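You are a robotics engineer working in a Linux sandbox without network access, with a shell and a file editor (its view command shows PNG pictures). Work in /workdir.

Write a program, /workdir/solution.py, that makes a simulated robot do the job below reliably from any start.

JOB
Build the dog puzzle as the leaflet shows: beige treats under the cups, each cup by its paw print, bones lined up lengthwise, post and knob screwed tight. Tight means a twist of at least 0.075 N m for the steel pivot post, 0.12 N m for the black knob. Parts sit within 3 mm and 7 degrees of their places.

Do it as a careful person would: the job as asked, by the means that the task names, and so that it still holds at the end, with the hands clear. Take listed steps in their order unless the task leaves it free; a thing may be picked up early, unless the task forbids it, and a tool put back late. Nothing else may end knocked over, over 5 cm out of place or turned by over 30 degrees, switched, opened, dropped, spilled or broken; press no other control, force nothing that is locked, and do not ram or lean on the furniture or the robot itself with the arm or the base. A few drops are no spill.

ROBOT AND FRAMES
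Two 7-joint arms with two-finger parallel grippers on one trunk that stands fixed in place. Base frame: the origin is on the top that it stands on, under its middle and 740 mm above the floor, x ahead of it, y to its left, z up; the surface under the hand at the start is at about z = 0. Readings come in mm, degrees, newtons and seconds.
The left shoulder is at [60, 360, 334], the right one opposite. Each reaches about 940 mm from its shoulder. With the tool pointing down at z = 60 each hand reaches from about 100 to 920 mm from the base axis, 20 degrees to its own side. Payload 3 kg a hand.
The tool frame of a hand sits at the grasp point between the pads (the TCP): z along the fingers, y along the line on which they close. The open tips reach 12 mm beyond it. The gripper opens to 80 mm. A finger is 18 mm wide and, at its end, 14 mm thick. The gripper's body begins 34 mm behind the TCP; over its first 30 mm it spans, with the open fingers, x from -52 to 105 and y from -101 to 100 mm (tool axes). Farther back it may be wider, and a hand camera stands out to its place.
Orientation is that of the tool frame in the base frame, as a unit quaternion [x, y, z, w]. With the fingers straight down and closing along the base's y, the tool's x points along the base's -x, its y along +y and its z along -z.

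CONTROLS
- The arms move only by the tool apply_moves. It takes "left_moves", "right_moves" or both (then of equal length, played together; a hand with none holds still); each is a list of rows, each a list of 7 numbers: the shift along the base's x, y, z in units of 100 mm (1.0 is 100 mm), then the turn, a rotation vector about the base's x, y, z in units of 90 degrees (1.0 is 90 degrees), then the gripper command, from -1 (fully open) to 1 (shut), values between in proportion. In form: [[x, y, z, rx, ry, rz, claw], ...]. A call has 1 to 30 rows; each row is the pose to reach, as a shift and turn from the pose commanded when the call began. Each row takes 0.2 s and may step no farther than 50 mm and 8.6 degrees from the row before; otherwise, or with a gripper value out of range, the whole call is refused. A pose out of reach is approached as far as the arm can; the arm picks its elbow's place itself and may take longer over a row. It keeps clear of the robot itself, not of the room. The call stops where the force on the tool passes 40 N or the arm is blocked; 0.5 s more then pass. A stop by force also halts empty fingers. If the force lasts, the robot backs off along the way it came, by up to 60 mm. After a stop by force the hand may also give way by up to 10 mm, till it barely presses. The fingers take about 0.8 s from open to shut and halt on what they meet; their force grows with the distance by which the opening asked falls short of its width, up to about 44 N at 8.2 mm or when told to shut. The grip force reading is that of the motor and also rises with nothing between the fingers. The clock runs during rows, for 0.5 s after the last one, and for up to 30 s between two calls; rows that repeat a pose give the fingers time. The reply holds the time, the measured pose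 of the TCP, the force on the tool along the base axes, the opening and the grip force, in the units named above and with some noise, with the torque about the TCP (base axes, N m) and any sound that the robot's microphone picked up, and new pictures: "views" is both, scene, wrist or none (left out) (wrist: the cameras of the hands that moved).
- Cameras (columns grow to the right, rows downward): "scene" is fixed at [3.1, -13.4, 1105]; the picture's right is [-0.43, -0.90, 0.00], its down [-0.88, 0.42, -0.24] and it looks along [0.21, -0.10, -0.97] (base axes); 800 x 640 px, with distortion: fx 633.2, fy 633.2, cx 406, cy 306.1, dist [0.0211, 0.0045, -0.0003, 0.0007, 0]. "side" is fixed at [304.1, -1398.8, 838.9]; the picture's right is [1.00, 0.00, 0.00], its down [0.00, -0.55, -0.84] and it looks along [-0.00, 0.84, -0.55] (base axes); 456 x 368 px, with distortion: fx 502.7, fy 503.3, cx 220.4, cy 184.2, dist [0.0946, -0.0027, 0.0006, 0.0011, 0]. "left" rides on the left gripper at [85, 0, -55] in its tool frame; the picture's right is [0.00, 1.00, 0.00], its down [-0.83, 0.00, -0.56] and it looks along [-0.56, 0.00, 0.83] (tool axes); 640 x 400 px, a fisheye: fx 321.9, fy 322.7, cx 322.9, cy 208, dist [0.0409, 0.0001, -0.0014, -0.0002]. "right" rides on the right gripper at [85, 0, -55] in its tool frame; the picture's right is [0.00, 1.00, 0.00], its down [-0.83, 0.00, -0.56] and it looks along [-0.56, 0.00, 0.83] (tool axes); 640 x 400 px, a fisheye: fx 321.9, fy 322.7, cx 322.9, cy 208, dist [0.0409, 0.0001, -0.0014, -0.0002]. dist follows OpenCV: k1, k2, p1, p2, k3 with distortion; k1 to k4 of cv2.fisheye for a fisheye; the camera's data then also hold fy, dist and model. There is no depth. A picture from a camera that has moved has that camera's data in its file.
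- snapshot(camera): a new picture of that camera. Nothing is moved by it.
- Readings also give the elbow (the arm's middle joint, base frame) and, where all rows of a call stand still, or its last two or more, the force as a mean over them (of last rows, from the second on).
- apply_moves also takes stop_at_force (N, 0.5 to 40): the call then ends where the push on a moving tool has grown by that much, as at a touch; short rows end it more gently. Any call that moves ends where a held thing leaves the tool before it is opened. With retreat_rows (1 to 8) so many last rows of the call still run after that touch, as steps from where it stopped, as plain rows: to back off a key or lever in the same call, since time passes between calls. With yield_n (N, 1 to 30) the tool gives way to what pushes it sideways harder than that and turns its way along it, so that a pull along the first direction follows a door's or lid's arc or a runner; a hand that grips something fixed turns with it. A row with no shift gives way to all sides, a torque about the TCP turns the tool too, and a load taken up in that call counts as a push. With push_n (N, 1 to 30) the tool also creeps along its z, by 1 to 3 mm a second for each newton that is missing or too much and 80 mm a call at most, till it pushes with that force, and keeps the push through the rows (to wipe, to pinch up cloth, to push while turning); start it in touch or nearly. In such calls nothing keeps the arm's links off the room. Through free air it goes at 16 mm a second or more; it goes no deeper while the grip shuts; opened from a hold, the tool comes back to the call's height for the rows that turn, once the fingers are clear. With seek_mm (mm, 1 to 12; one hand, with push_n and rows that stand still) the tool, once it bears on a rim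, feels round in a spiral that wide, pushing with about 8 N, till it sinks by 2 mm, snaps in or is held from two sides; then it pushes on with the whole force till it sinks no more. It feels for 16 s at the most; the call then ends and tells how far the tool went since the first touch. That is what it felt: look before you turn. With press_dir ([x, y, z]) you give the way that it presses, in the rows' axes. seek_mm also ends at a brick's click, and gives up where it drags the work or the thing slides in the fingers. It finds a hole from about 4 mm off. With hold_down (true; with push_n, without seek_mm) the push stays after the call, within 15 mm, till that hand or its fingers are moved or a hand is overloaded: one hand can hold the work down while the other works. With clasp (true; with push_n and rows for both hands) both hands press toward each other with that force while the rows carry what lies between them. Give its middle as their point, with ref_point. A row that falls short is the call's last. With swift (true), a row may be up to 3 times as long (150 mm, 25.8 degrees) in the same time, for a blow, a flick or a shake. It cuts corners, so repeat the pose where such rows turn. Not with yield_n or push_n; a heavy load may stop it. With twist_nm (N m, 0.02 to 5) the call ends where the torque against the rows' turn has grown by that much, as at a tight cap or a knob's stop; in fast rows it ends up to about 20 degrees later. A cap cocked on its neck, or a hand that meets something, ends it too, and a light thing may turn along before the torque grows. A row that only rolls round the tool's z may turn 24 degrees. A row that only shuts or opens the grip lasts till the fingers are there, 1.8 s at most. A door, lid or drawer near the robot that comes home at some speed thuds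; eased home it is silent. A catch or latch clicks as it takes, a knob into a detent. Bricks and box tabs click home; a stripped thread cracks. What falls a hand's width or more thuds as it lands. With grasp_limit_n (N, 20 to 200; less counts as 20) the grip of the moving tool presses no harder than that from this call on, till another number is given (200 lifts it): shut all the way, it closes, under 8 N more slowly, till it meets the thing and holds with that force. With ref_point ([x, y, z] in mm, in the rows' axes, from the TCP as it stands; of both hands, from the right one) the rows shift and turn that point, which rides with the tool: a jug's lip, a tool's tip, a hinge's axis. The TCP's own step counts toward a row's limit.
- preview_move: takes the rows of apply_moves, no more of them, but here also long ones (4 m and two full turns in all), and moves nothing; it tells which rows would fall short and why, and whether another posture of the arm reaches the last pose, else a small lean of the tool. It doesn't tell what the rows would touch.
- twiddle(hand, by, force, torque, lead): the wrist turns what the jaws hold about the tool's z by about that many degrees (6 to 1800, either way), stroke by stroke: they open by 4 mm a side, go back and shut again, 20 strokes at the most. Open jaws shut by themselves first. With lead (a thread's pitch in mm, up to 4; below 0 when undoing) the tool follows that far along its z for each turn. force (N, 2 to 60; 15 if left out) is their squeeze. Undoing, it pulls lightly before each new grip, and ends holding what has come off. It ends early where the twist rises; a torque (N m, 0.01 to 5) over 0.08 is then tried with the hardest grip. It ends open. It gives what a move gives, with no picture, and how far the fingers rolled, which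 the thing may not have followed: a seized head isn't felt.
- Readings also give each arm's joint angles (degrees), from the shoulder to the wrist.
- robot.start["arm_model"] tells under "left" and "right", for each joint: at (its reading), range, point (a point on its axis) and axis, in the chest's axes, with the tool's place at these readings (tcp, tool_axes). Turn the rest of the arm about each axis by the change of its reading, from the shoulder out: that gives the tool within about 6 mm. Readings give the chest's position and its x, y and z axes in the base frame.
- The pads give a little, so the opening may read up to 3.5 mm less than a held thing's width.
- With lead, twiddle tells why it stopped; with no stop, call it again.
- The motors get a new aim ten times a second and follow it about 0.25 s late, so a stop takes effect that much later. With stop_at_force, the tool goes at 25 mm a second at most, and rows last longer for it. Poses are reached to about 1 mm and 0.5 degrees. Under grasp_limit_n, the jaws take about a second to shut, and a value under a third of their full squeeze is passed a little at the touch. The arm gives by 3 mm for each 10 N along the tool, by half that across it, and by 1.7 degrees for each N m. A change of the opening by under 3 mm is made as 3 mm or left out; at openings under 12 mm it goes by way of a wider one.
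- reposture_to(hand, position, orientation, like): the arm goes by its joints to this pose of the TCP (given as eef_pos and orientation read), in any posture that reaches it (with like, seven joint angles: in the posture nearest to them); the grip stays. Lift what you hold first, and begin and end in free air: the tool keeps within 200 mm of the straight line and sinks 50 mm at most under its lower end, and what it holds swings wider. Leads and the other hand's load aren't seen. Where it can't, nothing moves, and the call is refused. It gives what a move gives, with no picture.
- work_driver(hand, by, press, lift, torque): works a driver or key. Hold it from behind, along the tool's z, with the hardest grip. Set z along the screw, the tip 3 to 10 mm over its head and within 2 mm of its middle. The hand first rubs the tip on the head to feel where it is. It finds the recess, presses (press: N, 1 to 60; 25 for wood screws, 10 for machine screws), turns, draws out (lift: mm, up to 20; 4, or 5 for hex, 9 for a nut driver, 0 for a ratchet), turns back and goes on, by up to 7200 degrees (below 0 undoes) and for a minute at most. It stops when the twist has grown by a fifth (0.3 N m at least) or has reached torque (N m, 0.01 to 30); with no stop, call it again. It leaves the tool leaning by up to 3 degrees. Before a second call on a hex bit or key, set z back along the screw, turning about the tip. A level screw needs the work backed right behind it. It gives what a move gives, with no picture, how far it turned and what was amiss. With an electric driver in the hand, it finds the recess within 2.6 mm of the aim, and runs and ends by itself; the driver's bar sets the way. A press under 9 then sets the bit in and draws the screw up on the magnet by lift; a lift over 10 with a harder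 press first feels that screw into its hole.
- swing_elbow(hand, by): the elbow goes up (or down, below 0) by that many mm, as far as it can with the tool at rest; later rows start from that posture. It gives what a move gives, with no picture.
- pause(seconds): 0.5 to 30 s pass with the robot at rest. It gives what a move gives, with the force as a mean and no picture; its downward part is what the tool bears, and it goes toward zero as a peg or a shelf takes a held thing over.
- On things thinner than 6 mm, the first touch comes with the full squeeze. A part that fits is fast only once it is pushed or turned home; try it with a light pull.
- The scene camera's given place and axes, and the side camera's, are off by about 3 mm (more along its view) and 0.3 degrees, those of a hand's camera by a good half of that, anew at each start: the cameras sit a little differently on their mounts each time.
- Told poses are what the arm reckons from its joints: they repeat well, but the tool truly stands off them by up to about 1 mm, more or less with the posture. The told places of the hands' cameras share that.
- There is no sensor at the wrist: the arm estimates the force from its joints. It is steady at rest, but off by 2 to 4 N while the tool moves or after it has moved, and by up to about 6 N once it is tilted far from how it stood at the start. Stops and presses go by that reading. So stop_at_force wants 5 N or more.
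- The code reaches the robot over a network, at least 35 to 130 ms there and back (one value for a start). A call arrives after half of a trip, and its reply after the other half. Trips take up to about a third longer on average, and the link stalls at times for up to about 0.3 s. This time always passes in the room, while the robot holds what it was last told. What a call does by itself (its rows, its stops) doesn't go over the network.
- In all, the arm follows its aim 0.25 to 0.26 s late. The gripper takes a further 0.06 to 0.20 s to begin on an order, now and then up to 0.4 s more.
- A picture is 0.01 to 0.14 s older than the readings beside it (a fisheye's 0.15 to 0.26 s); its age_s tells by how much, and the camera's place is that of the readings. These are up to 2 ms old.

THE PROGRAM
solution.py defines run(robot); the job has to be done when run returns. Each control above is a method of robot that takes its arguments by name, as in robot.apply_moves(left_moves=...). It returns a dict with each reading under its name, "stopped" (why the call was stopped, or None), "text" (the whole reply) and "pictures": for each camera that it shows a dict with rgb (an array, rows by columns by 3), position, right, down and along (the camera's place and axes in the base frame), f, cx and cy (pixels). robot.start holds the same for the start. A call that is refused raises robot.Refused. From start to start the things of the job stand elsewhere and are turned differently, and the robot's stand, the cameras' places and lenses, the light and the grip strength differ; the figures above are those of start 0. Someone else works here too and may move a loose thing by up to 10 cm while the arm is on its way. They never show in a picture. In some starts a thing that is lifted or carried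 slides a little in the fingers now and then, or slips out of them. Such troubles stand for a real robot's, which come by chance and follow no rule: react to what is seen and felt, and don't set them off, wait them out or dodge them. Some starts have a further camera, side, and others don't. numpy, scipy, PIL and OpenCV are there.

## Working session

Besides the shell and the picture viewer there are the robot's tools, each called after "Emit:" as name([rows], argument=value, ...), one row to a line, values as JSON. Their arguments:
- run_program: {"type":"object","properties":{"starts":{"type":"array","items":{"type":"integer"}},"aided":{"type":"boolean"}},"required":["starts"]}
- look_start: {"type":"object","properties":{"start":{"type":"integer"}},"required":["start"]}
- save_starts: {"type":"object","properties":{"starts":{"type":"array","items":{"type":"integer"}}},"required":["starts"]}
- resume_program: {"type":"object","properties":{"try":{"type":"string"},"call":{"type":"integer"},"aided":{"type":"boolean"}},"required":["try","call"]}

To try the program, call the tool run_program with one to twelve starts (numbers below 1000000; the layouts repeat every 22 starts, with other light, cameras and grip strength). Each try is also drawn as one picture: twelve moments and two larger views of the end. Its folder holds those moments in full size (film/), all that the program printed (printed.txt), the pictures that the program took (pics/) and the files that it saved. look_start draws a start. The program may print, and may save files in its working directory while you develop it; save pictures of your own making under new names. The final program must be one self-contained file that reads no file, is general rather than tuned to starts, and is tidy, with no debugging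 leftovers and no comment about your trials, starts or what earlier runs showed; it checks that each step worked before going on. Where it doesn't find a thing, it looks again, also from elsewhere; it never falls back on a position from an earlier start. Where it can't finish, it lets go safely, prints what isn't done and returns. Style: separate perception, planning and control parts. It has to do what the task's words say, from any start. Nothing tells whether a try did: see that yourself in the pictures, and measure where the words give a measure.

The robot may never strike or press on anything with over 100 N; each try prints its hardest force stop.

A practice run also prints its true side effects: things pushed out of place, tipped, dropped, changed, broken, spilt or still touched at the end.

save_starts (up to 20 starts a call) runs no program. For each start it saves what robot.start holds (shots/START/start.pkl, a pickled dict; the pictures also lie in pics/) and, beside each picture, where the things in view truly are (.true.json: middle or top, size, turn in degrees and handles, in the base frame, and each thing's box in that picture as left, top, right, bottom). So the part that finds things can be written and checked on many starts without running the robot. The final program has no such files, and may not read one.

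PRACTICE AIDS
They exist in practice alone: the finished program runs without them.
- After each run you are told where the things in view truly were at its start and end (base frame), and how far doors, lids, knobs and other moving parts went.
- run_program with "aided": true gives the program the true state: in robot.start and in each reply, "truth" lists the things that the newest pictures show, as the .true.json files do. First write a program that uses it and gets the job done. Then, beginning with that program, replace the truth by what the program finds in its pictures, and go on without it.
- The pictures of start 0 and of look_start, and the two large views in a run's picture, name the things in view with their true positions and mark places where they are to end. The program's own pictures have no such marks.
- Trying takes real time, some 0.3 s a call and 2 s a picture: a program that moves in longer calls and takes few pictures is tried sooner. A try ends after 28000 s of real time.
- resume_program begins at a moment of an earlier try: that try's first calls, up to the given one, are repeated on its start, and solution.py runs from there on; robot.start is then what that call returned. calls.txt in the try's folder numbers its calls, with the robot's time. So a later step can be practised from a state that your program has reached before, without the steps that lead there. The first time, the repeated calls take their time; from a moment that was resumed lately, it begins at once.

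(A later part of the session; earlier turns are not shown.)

Emit:
run_program(starts=[1048,1049,1050,1051,1052,1053,1054,1055,1056,1057,1058,1059])

```text
start 1048: the program ran to its end; ended at 974 s after 382 calls; force stops 0; side effects: none; picture: runs/072_start1048/film.png
truly, at the start (base frame, mm): puzzle board middle [321.0, -222.0, 15.0], turned -87.0 degrees; beige dog treat middle [128.0, -30.0, 8.0], turned 141.0 degrees; red hiding cup middle [386.0, 220.0, 26.0], turned 109.0 degrees; beige dog treat middle [201.0, 8.0, 8.0], turned -27.0 degrees; blue hiding cup middle [163.0, 113.0, 26.0], turned 33.0 degrees; beige dog treat middle [169.0, -85.0, 8.0], turned -173.0 degrees; yellow hiding cup middle [498.0, -168.0, 26.0], turned 177.0 degrees; beige dog treat middle [260.0, 4.0, 8.0], turned 14.0 degrees; green hiding cup middle [504.0, 37.0, 26.0], turned 149.0 degrees; orange treat bone middle [151.0, -487.0, 11.0], turned 130.0 degrees; brown dog treat middle [471.0, -101.0, 8.0], turned -86.0 degrees; brown dog treat middle [398.0, 12.0, 8.0], turned 78.0 degrees; teal treat bone middle [298.0, -499.0, 11.0], turned -118.0 degrees; brown dog treat middle [570.0, -153.0, 8.0], turned 37.0 degrees; brown dog treat middle [492.0, 144.0, 8.0], turned -13.0 degrees; white cover bone middle [463.0, -462.0, 8.0], turned -5.0 degrees
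truly, at the end (base frame, mm): puzzle board middle [321.0, -223.0, 15.0], turned -87.0 degrees; beige dog treat middle [285.0, -347.0, 22.0], turned 174.0 degrees; red hiding cup middle [271.0, -103.0, 49.0], turned 82.0 degrees; beige dog treat middle [369.0, -342.0, 22.0], turned 52.0 degrees; blue hiding cup middle [357.0, -99.0, 49.0], turned 21.0 degrees; beige dog treat middle [273.0, -103.0, 22.0], turned -169.0 degrees; yellow hiding cup middle [286.0, -346.0, 49.0], turned 135.0 degrees; beige dog treat middle [356.0, -99.0, 22.0], turned 2.0 degrees; green hiding cup middle [369.0, -341.0, 49.0], turned 167.0 degrees; orange treat bone middle [321.0, -222.0, 56.0], turned 92.0 degrees; brown dog treat middle [319.0, -172.0, 56.0], turned -129.0 degrees; brown dog treat middle [318.0, -172.0, 77.0], turned 81.0 degrees; teal treat bone middle [322.0, -222.0, 77.0], turned 93.0 degrees; brown dog treat middle [322.0, -271.0, 57.0], turned 97.0 degrees; brown dog treat middle [323.0, -272.0, 78.0], turned -12.0 degrees; white cover bone middle [322.0, -222.0, 95.0], turned 93.0 degrees
the spacer isn't between the fingers

start 1049: the program ran to its end; ended at 939 s after 370 calls; force stops 0; side effects: none; picture: runs/072_start1049/film.png
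truly, at the start (base frame, mm): puzzle board middle [324.0, -132.0, 15.0], turned -88.0 degrees; beige dog treat middle [215.0, 103.0, 8.0], turned -142.0 degrees; red hiding cup middle [287.0, 329.0, 26.0], turned -4.0 degrees; beige dog treat middle [141.0, 83.0, 8.0], turned 154.0 degrees; blue hiding cup middle [99.0, 170.0, 26.0], turned -82.0 degrees; beige dog treat middle [283.0, 93.0, 8.0], turned -12.0 degrees; yellow hiding cup middle [516.0, 22.0, 26.0], turned 86.0 degrees; beige dog treat middle [201.0, 185.0, 8.0], turned -96.0 degrees; green hiding cup middle [392.0, 311.0, 26.0], turned -26.0 degrees; orange treat bone middle [207.0, -499.0, 11.0], turned -97.0 degrees; brown dog treat middle [458.0, 43.0, 8.0], turned 157.0 degrees; brown dog treat middle [253.0, 213.0, 8.0], turned -84.0 degrees; teal treat bone middle [311.0, -410.0, 11.0], turned -100.0 degrees; brown dog treat middle [435.0, 119.0, 8.0], turned -92.0 degrees; brown dog treat middle [437.0, 166.0, 8.0], turned -123.0 degrees; white cover bone middle [433.0, -399.0, 8.0], turned -80.0 degrees
truly, at the end (base frame, mm): puzzle board middle [323.0, -132.0, 15.0], turned -88.0 degrees; beige dog treat middle [360.0, -9.0, 22.0], turned 175.0 degrees; red hiding cup middle [278.0, -12.0, 49.0], turned -33.0 degrees; beige dog treat middle [285.0, -256.0, 22.0], turned -145.0 degrees; blue hiding cup middle [361.0, -9.0, 49.0], turned -110.0 degrees; beige dog treat middle [278.0, -11.0, 22.0], turned -10.0 degrees; yellow hiding cup middle [285.0, -256.0, 49.0], turned 72.0 degrees; beige dog treat middle [370.0, -252.0, 22.0], turned -124.0 degrees; green hiding cup middle [368.0, -254.0, 49.0], turned -145.0 degrees; orange treat bone middle [323.0, -133.0, 56.0], turned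 -88.0 degrees; brown dog treat middle [322.0, -82.0, 56.0], turned 144.0 degrees; brown dog treat middle [324.0, -183.0, 78.0], turned -157.0 degrees; teal treat bone middle [323.0, -132.0, 77.0], turned -88.0 degrees; brown dog treat middle [325.0, -183.0, 57.0], turned -106.0 degrees; brown dog treat middle [321.0, -81.0, 77.0], turned -121.0 degrees; white cover bone middle [323.0, -133.0, 95.0], turned 92.0 degrees

start 1050: the program ran to its end; ended at 957 s after 373 calls; force stops 0; side effects: none; picture: runs/072_start1050/film.png
truly, at the start (base frame, mm): puzzle board middle [264.0, -210.0, 15.0], turned 73.0 degrees; beige dog treat middle [173.0, 53.0, 8.0], turned 105.0 degrees; red hiding cup middle [294.0, 252.0, 26.0], turned 28.0 degrees; beige dog treat middle [140.0, 101.0, 8.0], turned 69.0 degrees; blue hiding cup middle [87.0, 175.0, 26.0], turned 76.0 degrees; beige dog treat middle [231.0, 4.0, 8.0], turned 82.0 degrees; yellow hiding cup middle [454.0, -152.0, 26.0], turned 105.0 degrees; beige dog treat middle [250.0, 94.0, 8.0], turned -45.0 degrees; green hiding cup middle [416.0, 285.0, 26.0], turned 81.0 degrees; orange treat bone middle [122.0, -500.0, 11.0], turned -118.0 degrees; brown dog treat middle [321.0, 15.0, 8.0], turned -96.0 degrees; brown dog treat middle [344.0, 81.0, 8.0], turned -111.0 degrees; teal treat bone middle [281.0, -491.0, 11.0], turned -100.0 degrees; brown dog treat middle [473.0, 30.0, 8.0], turned -113.0 degrees; brown dog treat middle [462.0, 110.0, 8.0], turned 137.0 degrees; white cover bone middle [386.0, -560.0, 8.0], turned -88.0 degrees
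truly, at the end (base frame, mm): puzzle board middle [264.0, -209.0, 15.0], turned 73.0 degrees; beige dog treat middle [188.0, -314.0, 22.0], turned 105.0 degrees; red hiding cup middle [268.0, -338.0, 49.0], turned 84.0 degrees; beige dog treat middle [259.0, -81.0, 22.0], turned 51.0 degrees; blue hiding cup middle [187.0, -314.0, 49.0], turned 164.0 degrees; beige dog treat middle [271.0, -338.0, 22.0], turned 110.0 degrees; yellow hiding cup middle [338.0, -105.0, 49.0], turned 89.0 degrees; beige dog treat middle [340.0, -106.0, 22.0], turned -91.0 degrees; green hiding cup middle [258.0, -80.0, 49.0], turned 5.0 degrees; orange treat bone middle [264.0, -209.0, 56.0], turned 73.0 degrees; brown dog treat middle [250.0, -258.0, 56.0], turned -127.0 degrees; brown dog treat middle [280.0, -162.0, 57.0], turned 157.0 degrees; teal treat bone middle [264.0, -209.0, 77.0], turned 73.0 degrees; brown dog treat middle [250.0, -257.0, 77.0], turned -115.0 degrees; brown dog treat middle [279.0, -161.0, 78.0], turned 106.0 degrees; white cover bone middle [264.0, -210.0, 95.0], turned 73.0 degrees

start 1051: the program ran to its end; ended at 1056 s after 436 calls; force stops 0; side effects: none; picture: runs/072_start1051/film.png
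truly, at the start (base frame, mm): puzzle board middle [294.0, -219.0, 15.0], turned -96.0 degrees; beige dog treat middle [135.0, -3.0, 8.0], turned -83.0 degrees; red hiding cup middle [337.0, 265.0, 26.0], turned 0.0 degrees; beige dog treat middle [124.0, 43.0, 8.0], turned -115.0 degrees; blue hiding cup middle [239.0, 144.0, 26.0], turned 99.0 degrees; beige dog treat middle [401.0, 17.0, 8.0], turned -55.0 degrees; yellow hiding cup middle [506.0, -229.0, 26.0], turned -27.0 degrees; beige dog treat middle [349.0, -16.0, 8.0], turned -59.0 degrees; green hiding cup middle [564.0, 131.0, 26.0], turned 156.0 degrees; orange treat bone middle [197.0, -493.0, 11.0], turned -68.0 degrees; brown dog treat middle [228.0, 2.0, 8.0], turned -14.0 degrees; brown dog treat middle [479.0, 46.0, 8.0], turned -179.0 degrees; teal treat bone middle [324.0, -584.0, 11.0], turned 114.0 degrees; brown dog treat middle [632.0, -23.0, 8.0], turned -93.0 degrees; brown dog treat middle [543.0, 47.0, 8.0], turned 106.0 degrees; white cover bone middle [431.0, -511.0, 8.0], turned -95.0 degrees
truly, at the end (base frame, mm): puzzle board middle [293.0, -218.0, 15.0], turned -96.0 degrees; beige dog treat middle [239.0, -335.0, 22.0], turned 32.0 degrees; red hiding cup middle [263.0, -93.0, 49.0], turned -80.0 degrees; beige dog treat middle [323.0, -344.0, 22.0], turned -28.0 degrees; blue hiding cup middle [347.0, -101.0, 49.0], turned 94.0 degrees; beige dog treat middle [346.0, -101.0, 22.0], turned -76.0 degrees; yellow hiding cup middle [240.0, -336.0, 49.0], turned -78.0 degrees; beige dog treat middle [263.0, -92.0, 22.0], turned -78.0 degrees; green hiding cup middle [323.0, -344.0, 49.0], turned 61.0 degrees; orange treat bone middle [292.0, -218.0, 56.0], turned -95.0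 degrees; brown dog treat middle [297.0, -168.0, 56.0], turned -50.0 degrees; brown dog treat middle [288.0, -268.0, 57.0], turned -123.0 degrees; teal treat bone middle [293.0, -218.0, 77.0], turned -95.0 degrees; brown dog treat middle [289.0, -269.0, 78.0], turned -158.0 degrees; brown dog treat middle [298.0, -167.0, 77.0], turned 40.0 degrees; white cover bone middle [293.0, -218.0, 95.0], turned 84.0 degrees
the right arm was stopped: stopped (right hand): the held thing left the tool; the commanded pose is now the measured one
the fingers missed the orange bone
the fingers missed the orange bone
the fingers missed the orange bone
the fingers missed the orange bone
the part slipped out of the fingers
the left arm was stopped: stopped (left hand): the held thing left the tool; the commanded pose is now the measured one

start 1052: the program ran to its end; ended at 894 s after 346 calls; force stops 0; side effects: none; picture: runs/072_start1052/film.png
truly, at the start (base frame, mm): puzzle board middle [277.0, 81.0, 15.0], turned -78.0 degrees; beige dog treat middle [121.0, 185.0, 8.0], turned 136.0 degrees; red hiding cup middle [379.0, 491.0, 26.0], turned -176.0 degrees; beige dog treat middle [200.0, 409.0, 8.0], turned 171.0 degrees; blue hiding cup middle [252.0, 494.0, 26.0], turned -157.0 degrees; beige dog treat middle [290.0, 333.0, 8.0], turned -123.0 degrees; yellow hiding cup middle [513.0, 252.0, 26.0], turned -83.0 degrees; beige dog treat middle [352.0, 302.0, 8.0], turned -102.0 degrees; green hiding cup middle [547.0, 463.0, 26.0], turned 83.0 degrees; orange treat bone middle [178.0, -170.0, 11.0], turned -25.0 degrees; brown dog treat middle [401.0, 291.0, 8.0], turned 164.0 degrees; brown dog treat middle [242.0, 362.0, 8.0], turned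 -78.0 degrees; teal treat bone middle [344.0, -198.0, 11.0], turned -87.0 degrees; brown dog treat middle [406.0, 420.0, 8.0], turned -30.0 degrees; brown dog treat middle [311.0, 385.0, 8.0], turned -96.0 degrees; white cover bone middle [424.0, -190.0, 8.0], turned -94.0 degrees
truly, at the end (base frame, mm): puzzle board middle [275.0, 80.0, 15.0], turned -78.0 degrees; beige dog treat middle [260.0, -48.0, 22.0], turned 164.0 degrees; red hiding cup middle [209.0, 191.0, 49.0], turned 166.0 degrees; beige dog treat middle [342.0, -30.0, 22.0], turned -154.0 degrees; blue hiding cup middle [292.0, 208.0, 49.0], turned -176.0 degrees; beige dog treat middle [292.0, 209.0, 22.0], turned -111.0 degrees; yellow hiding cup middle [260.0, -48.0, 49.0], turned -117.0 degrees; beige dog treat middle [209.0, 192.0, 22.0], turned -60.0 degrees; green hiding cup middle [342.0, -31.0, 49.0], turned 80.0 degrees; orange treat bone middle [275.0, 81.0, 56.0], turned -78.0 degrees; brown dog treat middle [265.0, 130.0, 57.0], turned -141.0 degrees; brown dog treat middle [286.0, 30.0, 77.0], turned -95.0 degrees; teal treat bone middle [275.0, 80.0, 77.0], turned -78.0 degrees; brown dog treat middle [264.0, 130.0, 78.0], turned -167.0 degrees; brown dog treat middle [286.0, 32.0, 56.0], turned -8.0 degrees; white cover bone middle [275.0, 80.0, 95.0], turned -78.0 degrees

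start 1053: the program ran to its end; ended at 931 s after 368 calls; force stops 0; side effects: none; picture: runs/072_start1053/film.png
truly, at the start (base frame, mm): puzzle board middle [286.0, -190.0, 15.0], turned -95.0 degrees; beige dog treat middle [125.0, -104.0, 8.0], turned -68.0 degrees; red hiding cup middle [330.0, 240.0, 26.0], turned 13.0 degrees; beige dog treat middle [198.0, 89.0, 8.0], turned 87.0 degrees; blue hiding cup middle [168.0, 206.0, 26.0], turned -98.0 degrees; beige dog treat middle [266.0, 26.0, 8.0], turned -100.0 degrees; yellow hiding cup middle [490.0, -173.0, 26.0], turned -154.0 degrees; beige dog treat middle [249.0, 141.0, 8.0], turned 169.0 degrees; green hiding cup middle [555.0, 184.0, 26.0], turned 54.0 degrees; orange treat bone middle [200.0, -478.0, 11.0], turned -129.0 degrees; brown dog treat middle [408.0, 36.0, 8.0], turned -98.0 degrees; brown dog treat middle [395.0, 103.0, 8.0], turned -91.0 degrees; teal treat bone middle [309.0, -500.0, 11.0], turned -91.0 degrees; brown dog treat middle [600.0, -122.0, 8.0], turned -147.0 degrees; brown dog treat middle [490.0, 18.0, 8.0], turned 114.0 degrees; white cover bone middle [444.0, -571.0, 8.0], turned 58.0 degrees
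truly, at the end (base frame, mm): puzzle board middle [286.0, -190.0, 15.0], turned -95.0 degrees; red hiding cup middle [254.0, -64.0, 49.0], turned 71.0 degrees; beige dog treat middle [337.0, -72.0, 22.0], turned 38.0 degrees; blue hiding cup middle [338.0, -72.0, 49.0], turned -106.0 degrees; beige dog treat middle [254.0, -65.0, 22.0], turned -117.0 degrees; yellow hiding cup middle [235.0, -308.0, 49.0], turned 126.0 degrees; beige dog treat middle [319.0, -314.0, 22.0], turned -105.0 degrees; green hiding cup middle [318.0, -316.0, 49.0], turned 34.0 degrees; orange treat bone middle [285.0, -189.0, 56.0], turned -95.0 degrees; brown dog treat middle [290.0, -139.0, 56.0], turned -163.0 degrees; brown dog treat middle [290.0, -138.0, 77.0], turned -95.0 degrees; teal treat bone middle [286.0, -189.0, 76.0], turned 85.0 degrees; brown dog treat middle [281.0, -239.0, 78.0], turned 163.0 degrees; brown dog treat middle [282.0, -239.0, 57.0], turned -176.0 degrees; white cover bone middle [287.0, -190.0, 94.0], turned 85.0 degrees; grey spacer middle [286.0, -190.0, 38.0], turned -150.0 degrees

start 1054: the program ran to its end; ended at 889 s after 364 calls; force stops 0; side effects: none; picture: runs/072_start1054/film.png
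truly, at the start (base frame, mm): puzzle board middle [323.0, -21.0, 15.0], turned -92.0 degrees; beige dog treat middle [202.0, 205.0, 8.0], turned -115.0 degrees; red hiding cup middle [460.0, 469.0, 26.0], turned 16.0 degrees; beige dog treat middle [114.0, 224.0, 8.0], turned -20.0 degrees; blue hiding cup middle [348.0, 353.0, 26.0], turned 153.0 degrees; beige dog treat middle [282.0, 220.0, 8.0], turned -72.0 degrees; yellow hiding cup middle [458.0, 149.0, 26.0], turned -77.0 degrees; beige dog treat middle [178.0, 298.0, 8.0], turned -95.0 degrees; green hiding cup middle [566.0, 267.0, 26.0], turned 1.0 degrees; orange treat bone middle [179.0, -256.0, 11.0], turned 164.0 degrees; brown dog treat middle [385.0, 174.0, 8.0], turned 78.0 degrees; brown dog treat middle [340.0, 254.0, 8.0], turned 90.0 degrees; teal treat bone middle [310.0, -305.0, 11.0], turned -83.0 degrees; brown dog treat middle [572.0, 195.0, 8.0], turned -35.0 degrees; brown dog treat middle [435.0, 290.0, 8.0], turned -65.0 degrees; white cover bone middle [412.0, -300.0, 8.0], turned -110.0 degrees
truly, at the end (base frame, mm): puzzle board middle [322.0, -21.0, 15.0], turned -92.0 degrees; beige dog treat middle [369.0, 100.0, 22.0], turned -147.0 degrees; red hiding cup middle [285.0, 102.0, 49.0], turned -77.0 degrees; beige dog treat middle [277.0, -141.0, 22.0], turned 68.0 degrees; blue hiding cup middle [370.0, 99.0, 49.0], turned -165.0 degrees; beige dog treat middle [285.0, 103.0, 22.0], turned -59.0 degrees; yellow hiding cup middle [275.0, -141.0, 49.0], turned -154.0 degrees; beige dog treat middle [360.0, -144.0, 22.0], turned -162.0 degrees; green hiding cup middle [358.0, -145.0, 49.0], turned -61.0 degrees; orange treat bone middle [322.0, -22.0, 56.0], turned -92.0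 degrees; brown dog treat middle [324.0, 29.0, 57.0], turned -59.0 degrees; brown dog treat middle [320.0, -72.0, 56.0], turned -167.0 degrees; teal treat bone middle [322.0, -21.0, 77.0], turned -92.0 degrees; brown dog treat middle [320.0, -71.0, 77.0], turned -82.0 degrees; brown dog treat middle [322.0, 31.0, 78.0], turned -112.0 degrees; white cover bone middle [322.0, -21.0, 95.0], turned -92.0 degrees
the spacer isn't between the fingers

start 1055: the program ran to its end; ended at 989 s after 375 calls; force stops 0; side effects: none; picture: runs/072_start1055/film.png
truly, at the start (base frame, mm): puzzle board middle [303.0, -211.0, 15.0], turned -100.0 degrees; beige dog treat middle [121.0, -50.0, 8.0], turned -70.0 degrees; red hiding cup middle [362.0, 225.0, 26.0], turned 112.0 degrees; beige dog treat middle [243.0, 52.0, 8.0], turned -114.0 degrees; blue hiding cup middle [278.0, 200.0, 26.0], turned 109.0 degrees; beige dog treat middle [370.0, -6.0, 8.0], turned -98.0 degrees; yellow hiding cup middle [568.0, -120.0, 26.0], turned -97.0 degrees; beige dog treat middle [222.0, 98.0, 8.0], turned -82.0 degrees; green hiding cup middle [554.0, 146.0, 26.0], turned -76.0 degrees; orange treat bone middle [132.0, -530.0, 11.0], turned 5.0 degrees; brown dog treat middle [439.0, 15.0, 8.0], turned -114.0 degrees; brown dog treat middle [315.0, 121.0, 8.0], turned 168.0 degrees; teal treat bone middle [276.0, -510.0, 11.0], turned -108.0 degrees; brown dog treat middle [567.0, 30.0, 8.0], turned -27.0 degrees; brown dog treat middle [424.0, 104.0, 8.0], turned 52.0 degrees; white cover bone middle [447.0, -526.0, 8.0], turned -1.0 degrees
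truly, at the end (base frame, mm): puzzle board middle [299.0, -209.0, 15.0], turned -100.0 degrees; beige dog treat middle [237.0, -322.0, 22.0], turned -21.0 degrees; red hiding cup middle [280.0, -82.0, 49.0], turned 87.0 degrees; beige dog treat middle [362.0, -96.0, 22.0], turned -140.0 degrees; blue hiding cup middle [362.0, -96.0, 49.0], turned 69.0 degrees; beige dog treat middle [279.0, -81.0, 22.0], turned -122.0 degrees; yellow hiding cup middle [237.0, -321.0, 49.0], turned -167.0 degrees; beige dog treat middle [319.0, -335.0, 22.0], turned 14.0 degrees; green hiding cup middle [319.0, -335.0, 49.0], turned -71.0 degrees; orange treat bone middle [299.0, -208.0, 56.0], turned 80.0 degrees; brown dog treat middle [308.0, -159.0, 57.0], turned -168.0 degrees; brown dog treat middle [291.0, -258.0, 56.0], turned 160.0 degrees; teal treat bone middle [300.0, -209.0, 76.0], turned 80.0 degrees; brown dog treat middle [309.0, -159.0, 78.0], turned 44.0 degrees; white cover bone middle [300.0, -209.0, 94.0], turned 80.0 degrees; grey spacer middle [300.0, -208.0, 38.0], turned 94.0 degrees

start 1056: the program ran to its end; ended at 960 s after 382 calls; force stops 0; side effects: none; picture: runs/072_start1056/film.png
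truly, at the start (base frame, mm): puzzle board middle [318.0, -225.0, 15.0], turned -89.0 degrees; beige dog treat middle [156.0, -66.0, 8.0], turned 114.0 degrees; red hiding cup middle [368.0, 162.0, 26.0], turned 21.0 degrees; beige dog treat middle [112.0, 7.0, 8.0], turned -60.0 degrees; blue hiding cup middle [220.0, 182.0, 26.0], turned -44.0 degrees; beige dog treat middle [353.0, -1.0, 8.0], turned -104.0 degrees; yellow hiding cup middle [507.0, -106.0, 26.0], turned 54.0 degrees; beige dog treat middle [346.0, 66.0, 8.0], turned -170.0 degrees; green hiding cup middle [637.0, 49.0, 26.0], turned -67.0 degrees; orange treat bone middle [112.0, -528.0, 11.0], turned 80.0 degrees; brown dog treat middle [240.0, -15.0, 8.0], turned 23.0 degrees; brown dog treat middle [261.0, 65.0, 8.0], turned -113.0 degrees; teal treat bone middle [301.0, -509.0, 11.0], turned -54.0 degrees; brown dog treat middle [522.0, -11.0, 8.0], turned -147.0 degrees; brown dog treat middle [572.0, -52.0, 8.0], turned -173.0 degrees; white cover bone middle [414.0, -480.0, 8.0], turned -90.0 degrees
truly, at the end (base frame, mm): puzzle board middle [318.0, -225.0, 15.0], turned -89.0 degrees; beige dog treat middle [272.0, -104.0, 22.0], turned 117.0 degrees; red hiding cup middle [273.0, -104.0, 49.0], turned 8.0 degrees; blue hiding cup middle [357.0, -103.0, 49.0], turned -102.0 degrees; beige dog treat middle [358.0, -103.0, 22.0], turned -99.0 degrees; yellow hiding cup middle [279.0, -348.0, 49.0], turned 55.0 degrees; beige dog treat middle [363.0, -347.0, 22.0], turned 131.0 degrees; green hiding cup middle [363.0, -347.0, 49.0], turned -95.0 degrees; orange treat bone middle [317.0, -225.0, 56.0], turned 91.0 degrees; brown dog treat middle [316.0, -176.0, 57.0], turned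 -93.0 degrees; brown dog treat middle [319.0, -173.0, 78.0], turned 172.0 degrees; teal treat bone middle [318.0, -225.0, 77.0], turned 91.0 degrees; brown dog treat middle [318.0, -276.0, 56.0], turned -85.0 degrees; brown dog treat middle [318.0, -275.0, 77.0], turned 128.0 degrees; white cover bone middle [318.0, -225.0, 95.0], turned 91.0 degrees; grey spacer middle [317.0, -226.0, 38.0], turned -94.0 degrees
the red cup isn't between the fingers

start 1057: the program ran to its end; ended at 957 s after 379 calls; force stops 0; side effects: none; picture: runs/072_start1057/film.png
truly, at the start (base frame, mm): puzzle board middle [279.0, -220.0, 15.0], turned -95.0 degrees; beige dog treat middle [160.0, 55.0, 8.0], turned 12.0 degrees; red hiding cup middle [317.0, 238.0, 26.0], turned -97.0 degrees; beige dog treat middle [166.0, 4.0, 8.0], turned 159.0 degrees; blue hiding cup middle [125.0, 117.0, 26.0], turned -77.0 degrees; beige dog treat middle [264.0, -12.0, 8.0], turned -146.0 degrees; yellow hiding cup middle [479.0, -77.0, 26.0], turned -14.0 degrees; beige dog treat middle [255.0, 98.0, 8.0], turned -68.0 degrees; green hiding cup middle [626.0, 59.0, 26.0], turned 128.0 degrees; orange treat bone middle [150.0, -521.0, 11.0], turned 31.0 degrees; brown dog treat middle [358.0, 42.0, 8.0], turned -84.0 degrees; brown dog treat middle [377.0, 143.0, 8.0], turned 88.0 degrees; teal treat bone middle [338.0, -493.0, 11.0], turned -98.0 degrees; brown dog treat middle [470.0, 5.0, 8.0], turned -148.0 degrees; brown dog treat middle [500.0, 74.0, 8.0], turned 145.0 degrees; white cover bone middle [448.0, -507.0, 8.0], turned -68.0 degrees
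truly, at the end (base frame, mm): puzzle board middle [279.0, -219.0, 15.0], turned -95.0 degrees; red hiding cup middle [248.0, -94.0, 49.0], turned -42.0 degrees; beige dog treat middle [333.0, -102.0, 22.0], turned 154.0 degrees; blue hiding cup middle [332.0, -101.0, 49.0], turned -77.0 degrees; beige dog treat middle [248.0, -94.0, 22.0], turned -151.0 degrees; yellow hiding cup middle [226.0, -337.0, 49.0], turned -79.0 degrees; beige dog treat middle [309.0, -345.0, 22.0], turned 2.0 degrees; green hiding cup middle [309.0, -344.0, 49.0], turned 48.0 degrees; orange treat bone middle [278.0, -219.0, 56.0], turned -96.0 degrees; brown dog treat middle [281.0, -169.0, 56.0], turned -136.0 degrees; brown dog treat middle [284.0, -168.0, 77.0], turned 82.0 degrees; teal treat bone middle [279.0, -219.0, 77.0], turned 85.0 degrees; brown dog treat middle [273.0, -270.0, 57.0], turned -93.0 degrees; brown dog treat middle [273.0, -270.0, 78.0], turned 110.0 degrees; white cover bone middle [279.0, -220.0, 95.0], turned -96.0 degrees; grey spacer middle [279.0, -220.0, 38.0], turned -74.0 degrees

start 1058: the program ran to its end; ended at 907 s after 374 calls; force stops 0; side effects: none; picture: runs/072_start1058/film.png
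truly, at the start (base frame, mm): puzzle board middle [279.0, -247.0, 15.0], turned 91.0 degrees; beige dog treat middle [111.0, -55.0, 8.0], turned -96.0 degrees; red hiding cup middle [360.0, 124.0, 26.0], turned -100.0 degrees; beige dog treat middle [244.0, 24.0, 8.0], turned -138.0 degrees; blue hiding cup middle [168.0, 211.0, 26.0], turned -144.0 degrees; beige dog treat middle [362.0, -37.0, 8.0], turned 51.0 degrees; yellow hiding cup middle [435.0, -133.0, 26.0], turned -155.0 degrees; beige dog treat middle [240.0, 87.0, 8.0], turned 164.0 degrees; green hiding cup middle [510.0, 154.0, 26.0], turned -95.0 degrees; orange treat bone middle [193.0, -550.0, 11.0], turned 144.0 degrees; brown dog treat middle [472.0, -49.0, 8.0], turned -97.0 degrees; brown dog treat middle [389.0, 56.0, 8.0], turned 118.0 degrees; teal treat bone middle [341.0, -534.0, 11.0], turned 91.0 degrees; brown dog treat middle [414.0, -24.0, 8.0], turned 94.0 degrees; brown dog treat middle [563.0, -15.0, 8.0], turned 42.0 degrees; white cover bone middle [429.0, -485.0, 8.0], turned -91.0 degrees
truly, at the end (base frame, mm): puzzle board middle [279.0, -247.0, 15.0], turned 91.0 degrees; beige dog treat middle [238.0, -370.0, 22.0], turned -110.0 degrees; red hiding cup middle [323.0, -369.0, 49.0], turned 156.0 degrees; beige dog treat middle [320.0, -124.0, 22.0], turned -167.0 degrees; blue hiding cup middle [238.0, -370.0, 49.0], turned -38.0 degrees; beige dog treat middle [322.0, -370.0, 22.0], turned -42.0 degrees; yellow hiding cup middle [320.0, -125.0, 49.0], turned -169.0 degrees; beige dog treat middle [236.0, -126.0, 22.0], turned 120.0 degrees; green hiding cup middle [236.0, -126.0, 49.0], turned 176.0 degrees; orange treat bone middle [279.0, -247.0, 56.0], turned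 -89.0 degrees; brown dog treat middle [280.0, -297.0, 78.0], turned 73.0 degrees; teal treat bone middle [280.0, -246.0, 77.0], turned -89.0 degrees; brown dog treat middle [280.0, -297.0, 57.0], turned 50.0 degrees; brown dog treat middle [279.0, -195.0, 77.0], turned -18.0 degrees; white cover bone middle [280.0, -247.0, 95.0], turned 91.0 degrees; grey spacer middle [280.0, -248.0, 38.0], turned -42.0 degrees
the part slipped out of the fingers
the spacer isn't between the fingers

start 1059: the program ran to its end; ended at 910 s after 360 calls; force stops 0; side effects: puzzle treat broken; puzzle treat broken; picture: runs/072_start1059/film.png
truly, at the start (base frame, mm): puzzle board middle [300.0, -184.0, 15.0], turned -86.0 degrees; beige dog treat middle [152.0, -88.0, 8.0], turned -67.0 degrees; red hiding cup middle [340.0, 177.0, 26.0], turned -107.0 degrees; beige dog treat middle [244.0, 110.0, 8.0], turned -151.0 degrees; blue hiding cup middle [152.0, 61.0, 26.0], turned 170.0 degrees; beige dog treat middle [247.0, 17.0, 8.0], turned -94.0 degrees; yellow hiding cup middle [497.0, -90.0, 26.0], turned -1.0 degrees; beige dog treat middle [402.0, 63.0, 8.0], turned -94.0 degrees; green hiding cup middle [374.0, 283.0, 26.0], turned 7.0 degrees; orange treat bone middle [217.0, -517.0, 11.0], turned 116.0 degrees; brown dog treat middle [426.0, 18.0, 8.0], turned -92.0 degrees; brown dog treat middle [454.0, 93.0, 8.0], turned 54.0 degrees; teal treat bone middle [337.0, -463.0, 11.0], turned -100.0 degrees; brown dog treat middle [594.0, -65.0, 8.0], turned 139.0 degrees; brown dog treat middle [554.0, 4.0, 8.0], turned -53.0 degrees; white cover bone middle [432.0, -505.0, 8.0], turned -87.0 degrees
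truly, at the end (base frame, mm): puzzle board middle [300.0, -185.0, 15.0], turned -86.0 degrees; red hiding cup middle [250.0, -66.0, 49.0], turned -178.0 degrees; beige dog treat middle [351.0, -304.0, 22.0], turned -101.0 degrees; blue hiding cup middle [334.0, -60.0, 49.0], turned 144.0 degrees; beige dog treat middle [250.0, -66.0, 22.0], turned -105.0 degrees; yellow hiding cup middle [267.0, -310.0, 49.0], turned -41.0 degrees; beige dog treat middle [333.0, -60.0, 22.0], turned -120.0 degrees; green hiding cup middle [351.0, -303.0, 49.0], turned 42.0 degrees; orange treat bone middle [301.0, -184.0, 56.0], turned -85.0 degrees; brown dog treat middle [297.0, -134.0, 56.0], turned -148.0 degrees; brown dog treat middle [295.0, -134.0, 77.0], turned -1.0 degrees; teal treat bone middle [299.0, -184.0, 76.0], turned 94.0 degrees; brown dog treat middle [305.0, -233.0, 57.0], turned -171.0 degrees; brown dog treat middle [304.0, -235.0, 78.0], turned -108.0 degrees; white cover bone middle [300.0, -185.0, 94.0], turned 94.0 degrees; grey spacer middle [301.0, -185.0, 38.0], turned -66.0 degrees
```

```bash
cd /workdir; cut -c1-230 runs/072_start1059/log.txt | sed -n 1,75p
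```

```text
#12 t26 calib left [1.1 -0.9 -0.8 -0.1 0.1 0.0] 0.99 [301.2 -184.9 0.0] -85.72
#20 t44 calib right [1.1 -1.0 1.6 -0.1 0.1 -0.0] 0.87 [300.6 -184.9 0.0] -85.43
#20 t44 STEP 0 beige treat
#20 t44 plan beige treat [246.0 15.7 0.0] left 3.89 -75.00 Grip(width=25, pitch=0, offset=0.0, side=0.0, skew=0.0, tip=0.0, higher=0.0, wall=False) [61.2 5.4 0.5 157.6 -0.3 17.1 -13.2] -85.43 direct
#24 t66 seen [248.1 16.1 0.0] 0.72 2.15 False
#26 t71 bottom [248.0 16.6 0.6] 0.99 1.00 [0.5 0.1 15.3]
#27 t72 grip 20.70 16.90
#31 t77 held [-0.6 -0.2 -0.3] [0.1 -0.2 0.0] 0.70 0.57 20.10
#31 t77 base board [0.1 0.2 0.3] -0.33 0.95 0.61
#34 t82 lower False 0.06 [0.5 -0.2 0.1] [-0.2 -0.5 0.9]
#37 t86 base board [-0.1 -0.1 0.2] -0.04 0.96 0.64
#37 t86 rest beige treat [-0.0 -0.1 0.4] 0.00 0.69 1.00
#37 t86 STEP 1 beige treat
#37 t86 plan beige treat [402.4 61.8 0.0] left 1.23 -30.00 Grip(width=25, pitch=0, offset=0.0, side=0.0, skew=0.0, tip=0.0, higher=0.0, wall=False) [41.0 12.4 0.1 146.1 -0.2 21.6 11.2] -55.80 direct
#39 t89 seen [402.3 62.4 0.0] 0.74 0.66 False
#41 t94 bottom [402.0 62.5 0.2] 0.97 1.00 [0.6 -0.1 16.0]
#42 t96 grip 20.70 17.30
#46 t100 held [0.5 -0.1 0.1] [0.0 0.5 -0.0] 0.73 0.56 20.10
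#46 t100 base board [0.4 0.3 -0.1] 0.03 0.97 0.76
#49 t105 lower False -0.35 [0.0 -0.0 -0.4] [1.5 -2.1 1.1]
#52 t109 base board [-0.1 0.2 -0.3] -0.01 0.96 0.77
#52 t109 rest beige treat [-0.7 0.2 0.7] 0.00 0.69 1.00
#52 t109 STEP 2 beige treat
#52 t109 plan beige treat [152.1 -88.4 0.0] left 3.28 -15.00 Grip(width=25, pitch=-8, offset=0.0, side=0.0, skew=0.0, tip=0.0, higher=0.0, wall=False) [82.5 13.6 -4.5 142.3 17.1 29.0 47.7] -10.78 direct
#54 t113 seen [151.8 -88.7 0.0] 0.73 0.38 False
#56 t118 bottom [151.4 -88.4 0.5] 0.97 1.00 [-1.8 -0.2 16.9]
#57 t120 grip 20.70 17.50
#62 t127 held [0.6 0.1 -0.7] [-0.0 1.2 0.0] 0.81 0.60 20.10
#62 t127 base board [-0.2 -0.2 0.1] 0.07 0.98 0.74
#65 t132 lower False -0.28 [0.2 -0.0 -0.3] [0.6 -2.5 0.2]
#68 t135 base board [0.1 -0.1 -0.0] 0.00 0.98 0.74
#68 t135 rest beige treat [-0.1 -0.3 -0.4] 0.00 0.62 1.00
#68 t135 STEP 3 beige treat
#68 t135 plan beige treat [245.2 107.2 0.0] left 7.16 -15.00 Grip(width=25, pitch=-16, offset=0.0, side=0.0, skew=0.0, tip=0.0, higher=0.0, wall=False) [59.8 -1.3 -8.2 162.5 17.2 33.0 20.9] 34.29 direct
#70 t142 seen [243.8 109.6 0.0] 0.76 2.80 False
#72 t147 bottom [243.5 109.9 0.4] 0.97 1.00 [-4.0 0.0 17.1]
#73 t148 grip 22.20 18.70
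#77 t155 held [0.4 0.4 -0.4] [-0.0 0.1 -0.0] 0.93 0.71 22.20
#77 t155 base board [-0.1 -0.3 -0.3] 0.03 0.98 0.88
#80 t160 lower False 0.28 [-0.2 0.0 0.3] [0.9 -2.1 -0.4]
#83 t164 base board [0.0 0.0 -0.2] 0.01 0.99 0.89
#83 t164 rest beige treat [-0.1 -0.8 1.2] 0.00 0.72 1.00
#83 t164 STEP 4 red cup
#83 t164 plan red cup [338.3 175.6 0.0] left 4.49 -30.00 Grip(width=22, pitch=-8, offset=0.0, side=0.0, skew=0.0, tip=0.0, higher=0.0, wall=False) [34.1 -6.5 -0.7 162.9 0.7 31.6 2.8] -100.67 direct
#85 t169 seen [340.4 177.3 0.0] 0.69 2.67 False
#87 t174 bottom [340.9 177.3 -0.9] 0.89 0.96 [-6.9 0.2 46.7]
#88 t175 grip 21.00 33.70
#92 t180 held [0.4 -0.2 -0.2] [-0.1 -0.3 -0.0] 0.83 0.79 21.00
#92 t180 base board [0.1 0.4 0.4] -0.06 0.95 0.60
#95 t186 lower True -0.78 [0.2 -0.2 -0.8] [0.3 -2.8 1.4]
#98 t189 base board [-0.2 0.0 0.3] 0.02 0.98 0.62
#98 t189 rest red cup [0.6 -0.3 -0.9] 0.00 0.71 1.00
#98 t189 STEP 5 blue cup
#98 t189 plan blue cup [152.9 60.8 0.0] right 4.92 150.00 Grip(width=22, pitch=0, offset=0.0, side=0.0, skew=0.0, tip=0.0, higher=0.0, wall=False) [77.6 4.8 -0.0 150.7 0.0 24.5 -72.4] 139.29 direct
#103 t200 seen [152.4 60.3 0.0] 0.72 0.71 False
#105 t204 bottom [151.7 60.7 -1.4] 0.73 0.98 [-0.9 -0.0 46.6]
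#106 t205 grip 21.00 34.00
#110 t212 held [-0.5 -0.8 -0.0] [-0.1 0.0 0.0] 0.77 0.80 20.70
#110 t212 base board [-0.1 -0.1 -0.3] 0.30 0.90 0.46
#113 t217 lower False -1.16 [0.1 0.5 -1.2] [-0.1 0.7 3.7]
#116 t221 base board [0.3 -0.0 -0.2] 0.00 0.90 0.45
#116 t221 rest blue cup [0.9 -0.4 -0.9] 0.00 0.71 1.00
#116 t221 STEP 6 yellow cup
#116 t221 plan yellow cup [496.1 -89.8 0.0] left 5.12 30.00 Grip(width=22, pitch=-8, offset=0.0, side=0.0, skew=0.0, tip=0.0, higher=0.0, wall=False) [45.3 30.5 -0.9 108.1 11.8 44.3 65.8] -10.41 direct
#120 t230 seen [497.3 -90.9 0.0] 0.67 1.62 False
#122 t235 bottom [497.3 -90.6 -0.2] 0.87 0.96 [-5.9 0.3 46.0]
#123 t236 grip 21.00 33.90
#127 t244 held [0.9 -0.0 0.1] [-0.3 -0.7 -0.0] 0.89 0.77 21.00
#127 t244 base board [-0.6 -0.4 0.1] -0.32 0.96 0.67
#130 t250 lower True -0.14 [-0.2 0.2 -0.1] [0.4 -1.7 1.8]
#133 t253 base board [-0.1 0.2 0.1] 0.05 0.98 0.67
#133 t253 rest yellow cup [-0.7 -0.1 -0.4] 0.00 0.75 1.00
#133 t253 STEP 7 green cup
#133 t253 plan green cup [373.8 282.7 0.0] left 5.91 -0.00 Grip(width=22, pitch=-16, offset=0.0, side=0.0, skew=0.0, tip=0.0, higher=0.0, wall=False) [14.3 -5.0 -1.5 159.5 5.0 41.3 8.4] 34.32 direct
#136 t261 seen [373.9 284.1 0.0] 0.75 1.47 False
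```

```bash
cd /workdir; grep -n -A45 "STEP 10 " runs/072_start1051/log.txt | cut -c1-260; ls runs/072_start1059
```

```text
105:#186 t428 STEP 10 orange bone
106-#186 t428 plan orange bone [198.2 -492.9 0.0] right 19.95 -67.91 Grip(width=34, pitch=-38, offset=0.0, side=0.0, skew=0.0, tip=0.0, higher=0.0, wall=False) [-48.5 -5.2 -3.1 168.5 12.0 54.1 6.0] 84.66 direct
107-#191 t437 seen [196.8 -492.8 0.0] 0.79 1.45 False
108-#193 t442 bottom [196.8 -492.7 -0.1] 0.96 0.63 [-12.3 -0.5 15.7]
109-#194 t443 grip 33.90 30.40
110-#196 t446 held [-0.1 -0.3 0.3] [0.1 0.4 0.0] 0.96 0.54 33.90
111-#197 t449 SLIP reposture_to right [275.9 -409.1 138.2] from [196.9 -492.5 94.8] w 0.00
112-#197 t449 PRINT the right arm was stopped: stopped (right hand): the held thing left the tool; the commanded pose is now the measured one
113-#200 t453 plan orange bone [279.8 -422.1 0.0] right 57.98 -57.81 Grip(width=19.0, pitch=-24, offset=np.float64(69.47530099359811), side=np.float64(13.405717183200336), skew=-48, tip=0.0, higher=0.0, wall=True) [-12.1 -2.1 -5.4 161.7 23.2 41.4 20.1] 87.00 [
114-#202 t461 seen [280.2 -422.9 0.0] 0.84 0.91 False
115-#204 t466 bottom [280.1 -423.0 -0.8] 0.91 0.88 [23.4 -61.1 37.4]
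116-#205 t467 grip 21.30 31.00
117-#205 t467 PRINT the fingers missed the orange bone
118-#208 t471 plan orange bone [280.1 -422.5 0.0] right 57.60 -57.52 Grip(width=19.0, pitch=-24, offset=np.float64(69.47530099359811), side=np.float64(13.405717183200336), skew=-48, tip=0.0, higher=0.0, wall=True) [-12.1 -2.0 -5.3 161.6 23.0 41.5 20.0] 87.00 [
119-#210 t478 seen [280.0 -422.4 0.0] 0.84 0.15 False
120-#212 t483 bottom [280.0 -422.9 -0.5] 0.92 0.88 [23.4 -60.7 37.5]
121-#213 t485 grip 21.10 30.80
122-#213 t485 PRINT the fingers missed the orange bone
123-#216 t489 plan orange bone [279.6 -421.1 0.0] right 57.70 -58.35 Grip(width=19.0, pitch=-24, offset=np.float64(69.47530099359811), side=np.float64(13.405717183200336), skew=-48, tip=0.0, higher=0.0, wall=True) [-12.0 -2.2 -5.4 161.9 23.5 41.3 20.4] 87.00 [
124-#218 t496 seen [279.5 -421.3 0.0] 0.85 0.17 False
125-#220 t501 bottom [279.3 -421.5 -0.6] 0.91 0.88 [23.2 -61.3 37.1]
126-#221 t502 grip 21.10 30.50
127-#221 t502 PRINT the fingers missed the orange bone
128-#224 t506 plan orange bone [279.0 -419.7 0.0] right 57.83 -59.59 Grip(width=19.0, pitch=-24, offset=np.float64(69.47530099359811), side=np.float64(13.405717183200336), skew=-48, tip=0.0, higher=0.0, wall=True) [-12.0 -2.3 -5.6 162.1 24.2 41.0 20.9] 87.00 [
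129-#226 t513 seen [279.2 -419.7 0.0] 0.81 0.17 False
130-#228 t518 bottom [279.1 -420.1 -0.6] 0.93 0.89 [23.1 -60.3 37.3]
131-#229 t519 grip 21.10 31.20
132-#229 t519 PRINT the fingers missed the orange bone
133-#232 t524 plan orange bone [278.2 -417.7 0.0] right 57.80 -13.18 Grip(width=16.0, pitch=-24, offset=np.float64(53.400000000000006), side=np.float64(-21.2), skew=0, tip=0.0, higher=0.0, wall=True) [-18.9 -2.3 0.8 161.4 -2.7 44.8 -2.5] -45.00 [420.0 -18.1 0.
134-#234 t531 seen [278.0 -417.3 0.0] 0.71 0.50 False
135-#236 t536 bottom [277.9 -417.4 -0.4] 0.79 0.64 [38.6 20.8 43.3]
136-#237 t537 grip 13.00 30.70
137-#239 t540 held [1.5 1.1 -0.4] [-0.5 0.3 0.9] 0.92 0.62 13.00
138-#243 t546 held [0.1 0.7 0.2] [-0.2 -0.5 0.0] 0.88 0.61 13.00
139-#245 t551 lower False -0.74 [0.8 0.3 -0.7] [0.1 0.6 3.1]
140-#248 t556 plan orange bone [421.3 -17.6 0.0] right 28.56 137.24 Grip(width=34, pitch=-38, offset=0.0, side=0.0, skew=0.0, tip=0.0, higher=0.0, wall=False) [50.5 20.9 2.0 130.9 -56.1 48.6 -38.8] 84.66 direct
141-#250 t561 seen [420.2 -18.1 0.0] 0.74 1.16 False
142-#252 t565 bottom [420.3 -18.3 0.0] 0.94 0.64 [-11.5 -0.1 16.1]
143-#253 t567 grip 33.90 31.00
144-#255 t570 held [0.3 0.3 -0.0] [-0.1 -1.0 -0.2] 0.91 0.55 33.90
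145-#258 t574 held [-0.1 0.4 0.4] [-0.1 -0.3 -0.5] 0.88 0.55 33.90
146-#258 t574 base board [-1.2 0.8 0.7] -0.08 0.96 0.16
147-#261 t581 lower False 0.01 [-0.3 -0.0 0.0] [1.2 -0.9 1.4]
148-#264 t585 base board [0.1 -0.3 0.4] 0.02 0.99 0.41
149-#264 t585 rest orange bone [-0.1 -0.1 -0.6] 0.76 0.79 1.00
150-#264 t585 STEP 11 brown treat
calls.txt
check.pkl
film
film.png
log.txt
pics
printed.txt
rec.pkl
solution.py
```

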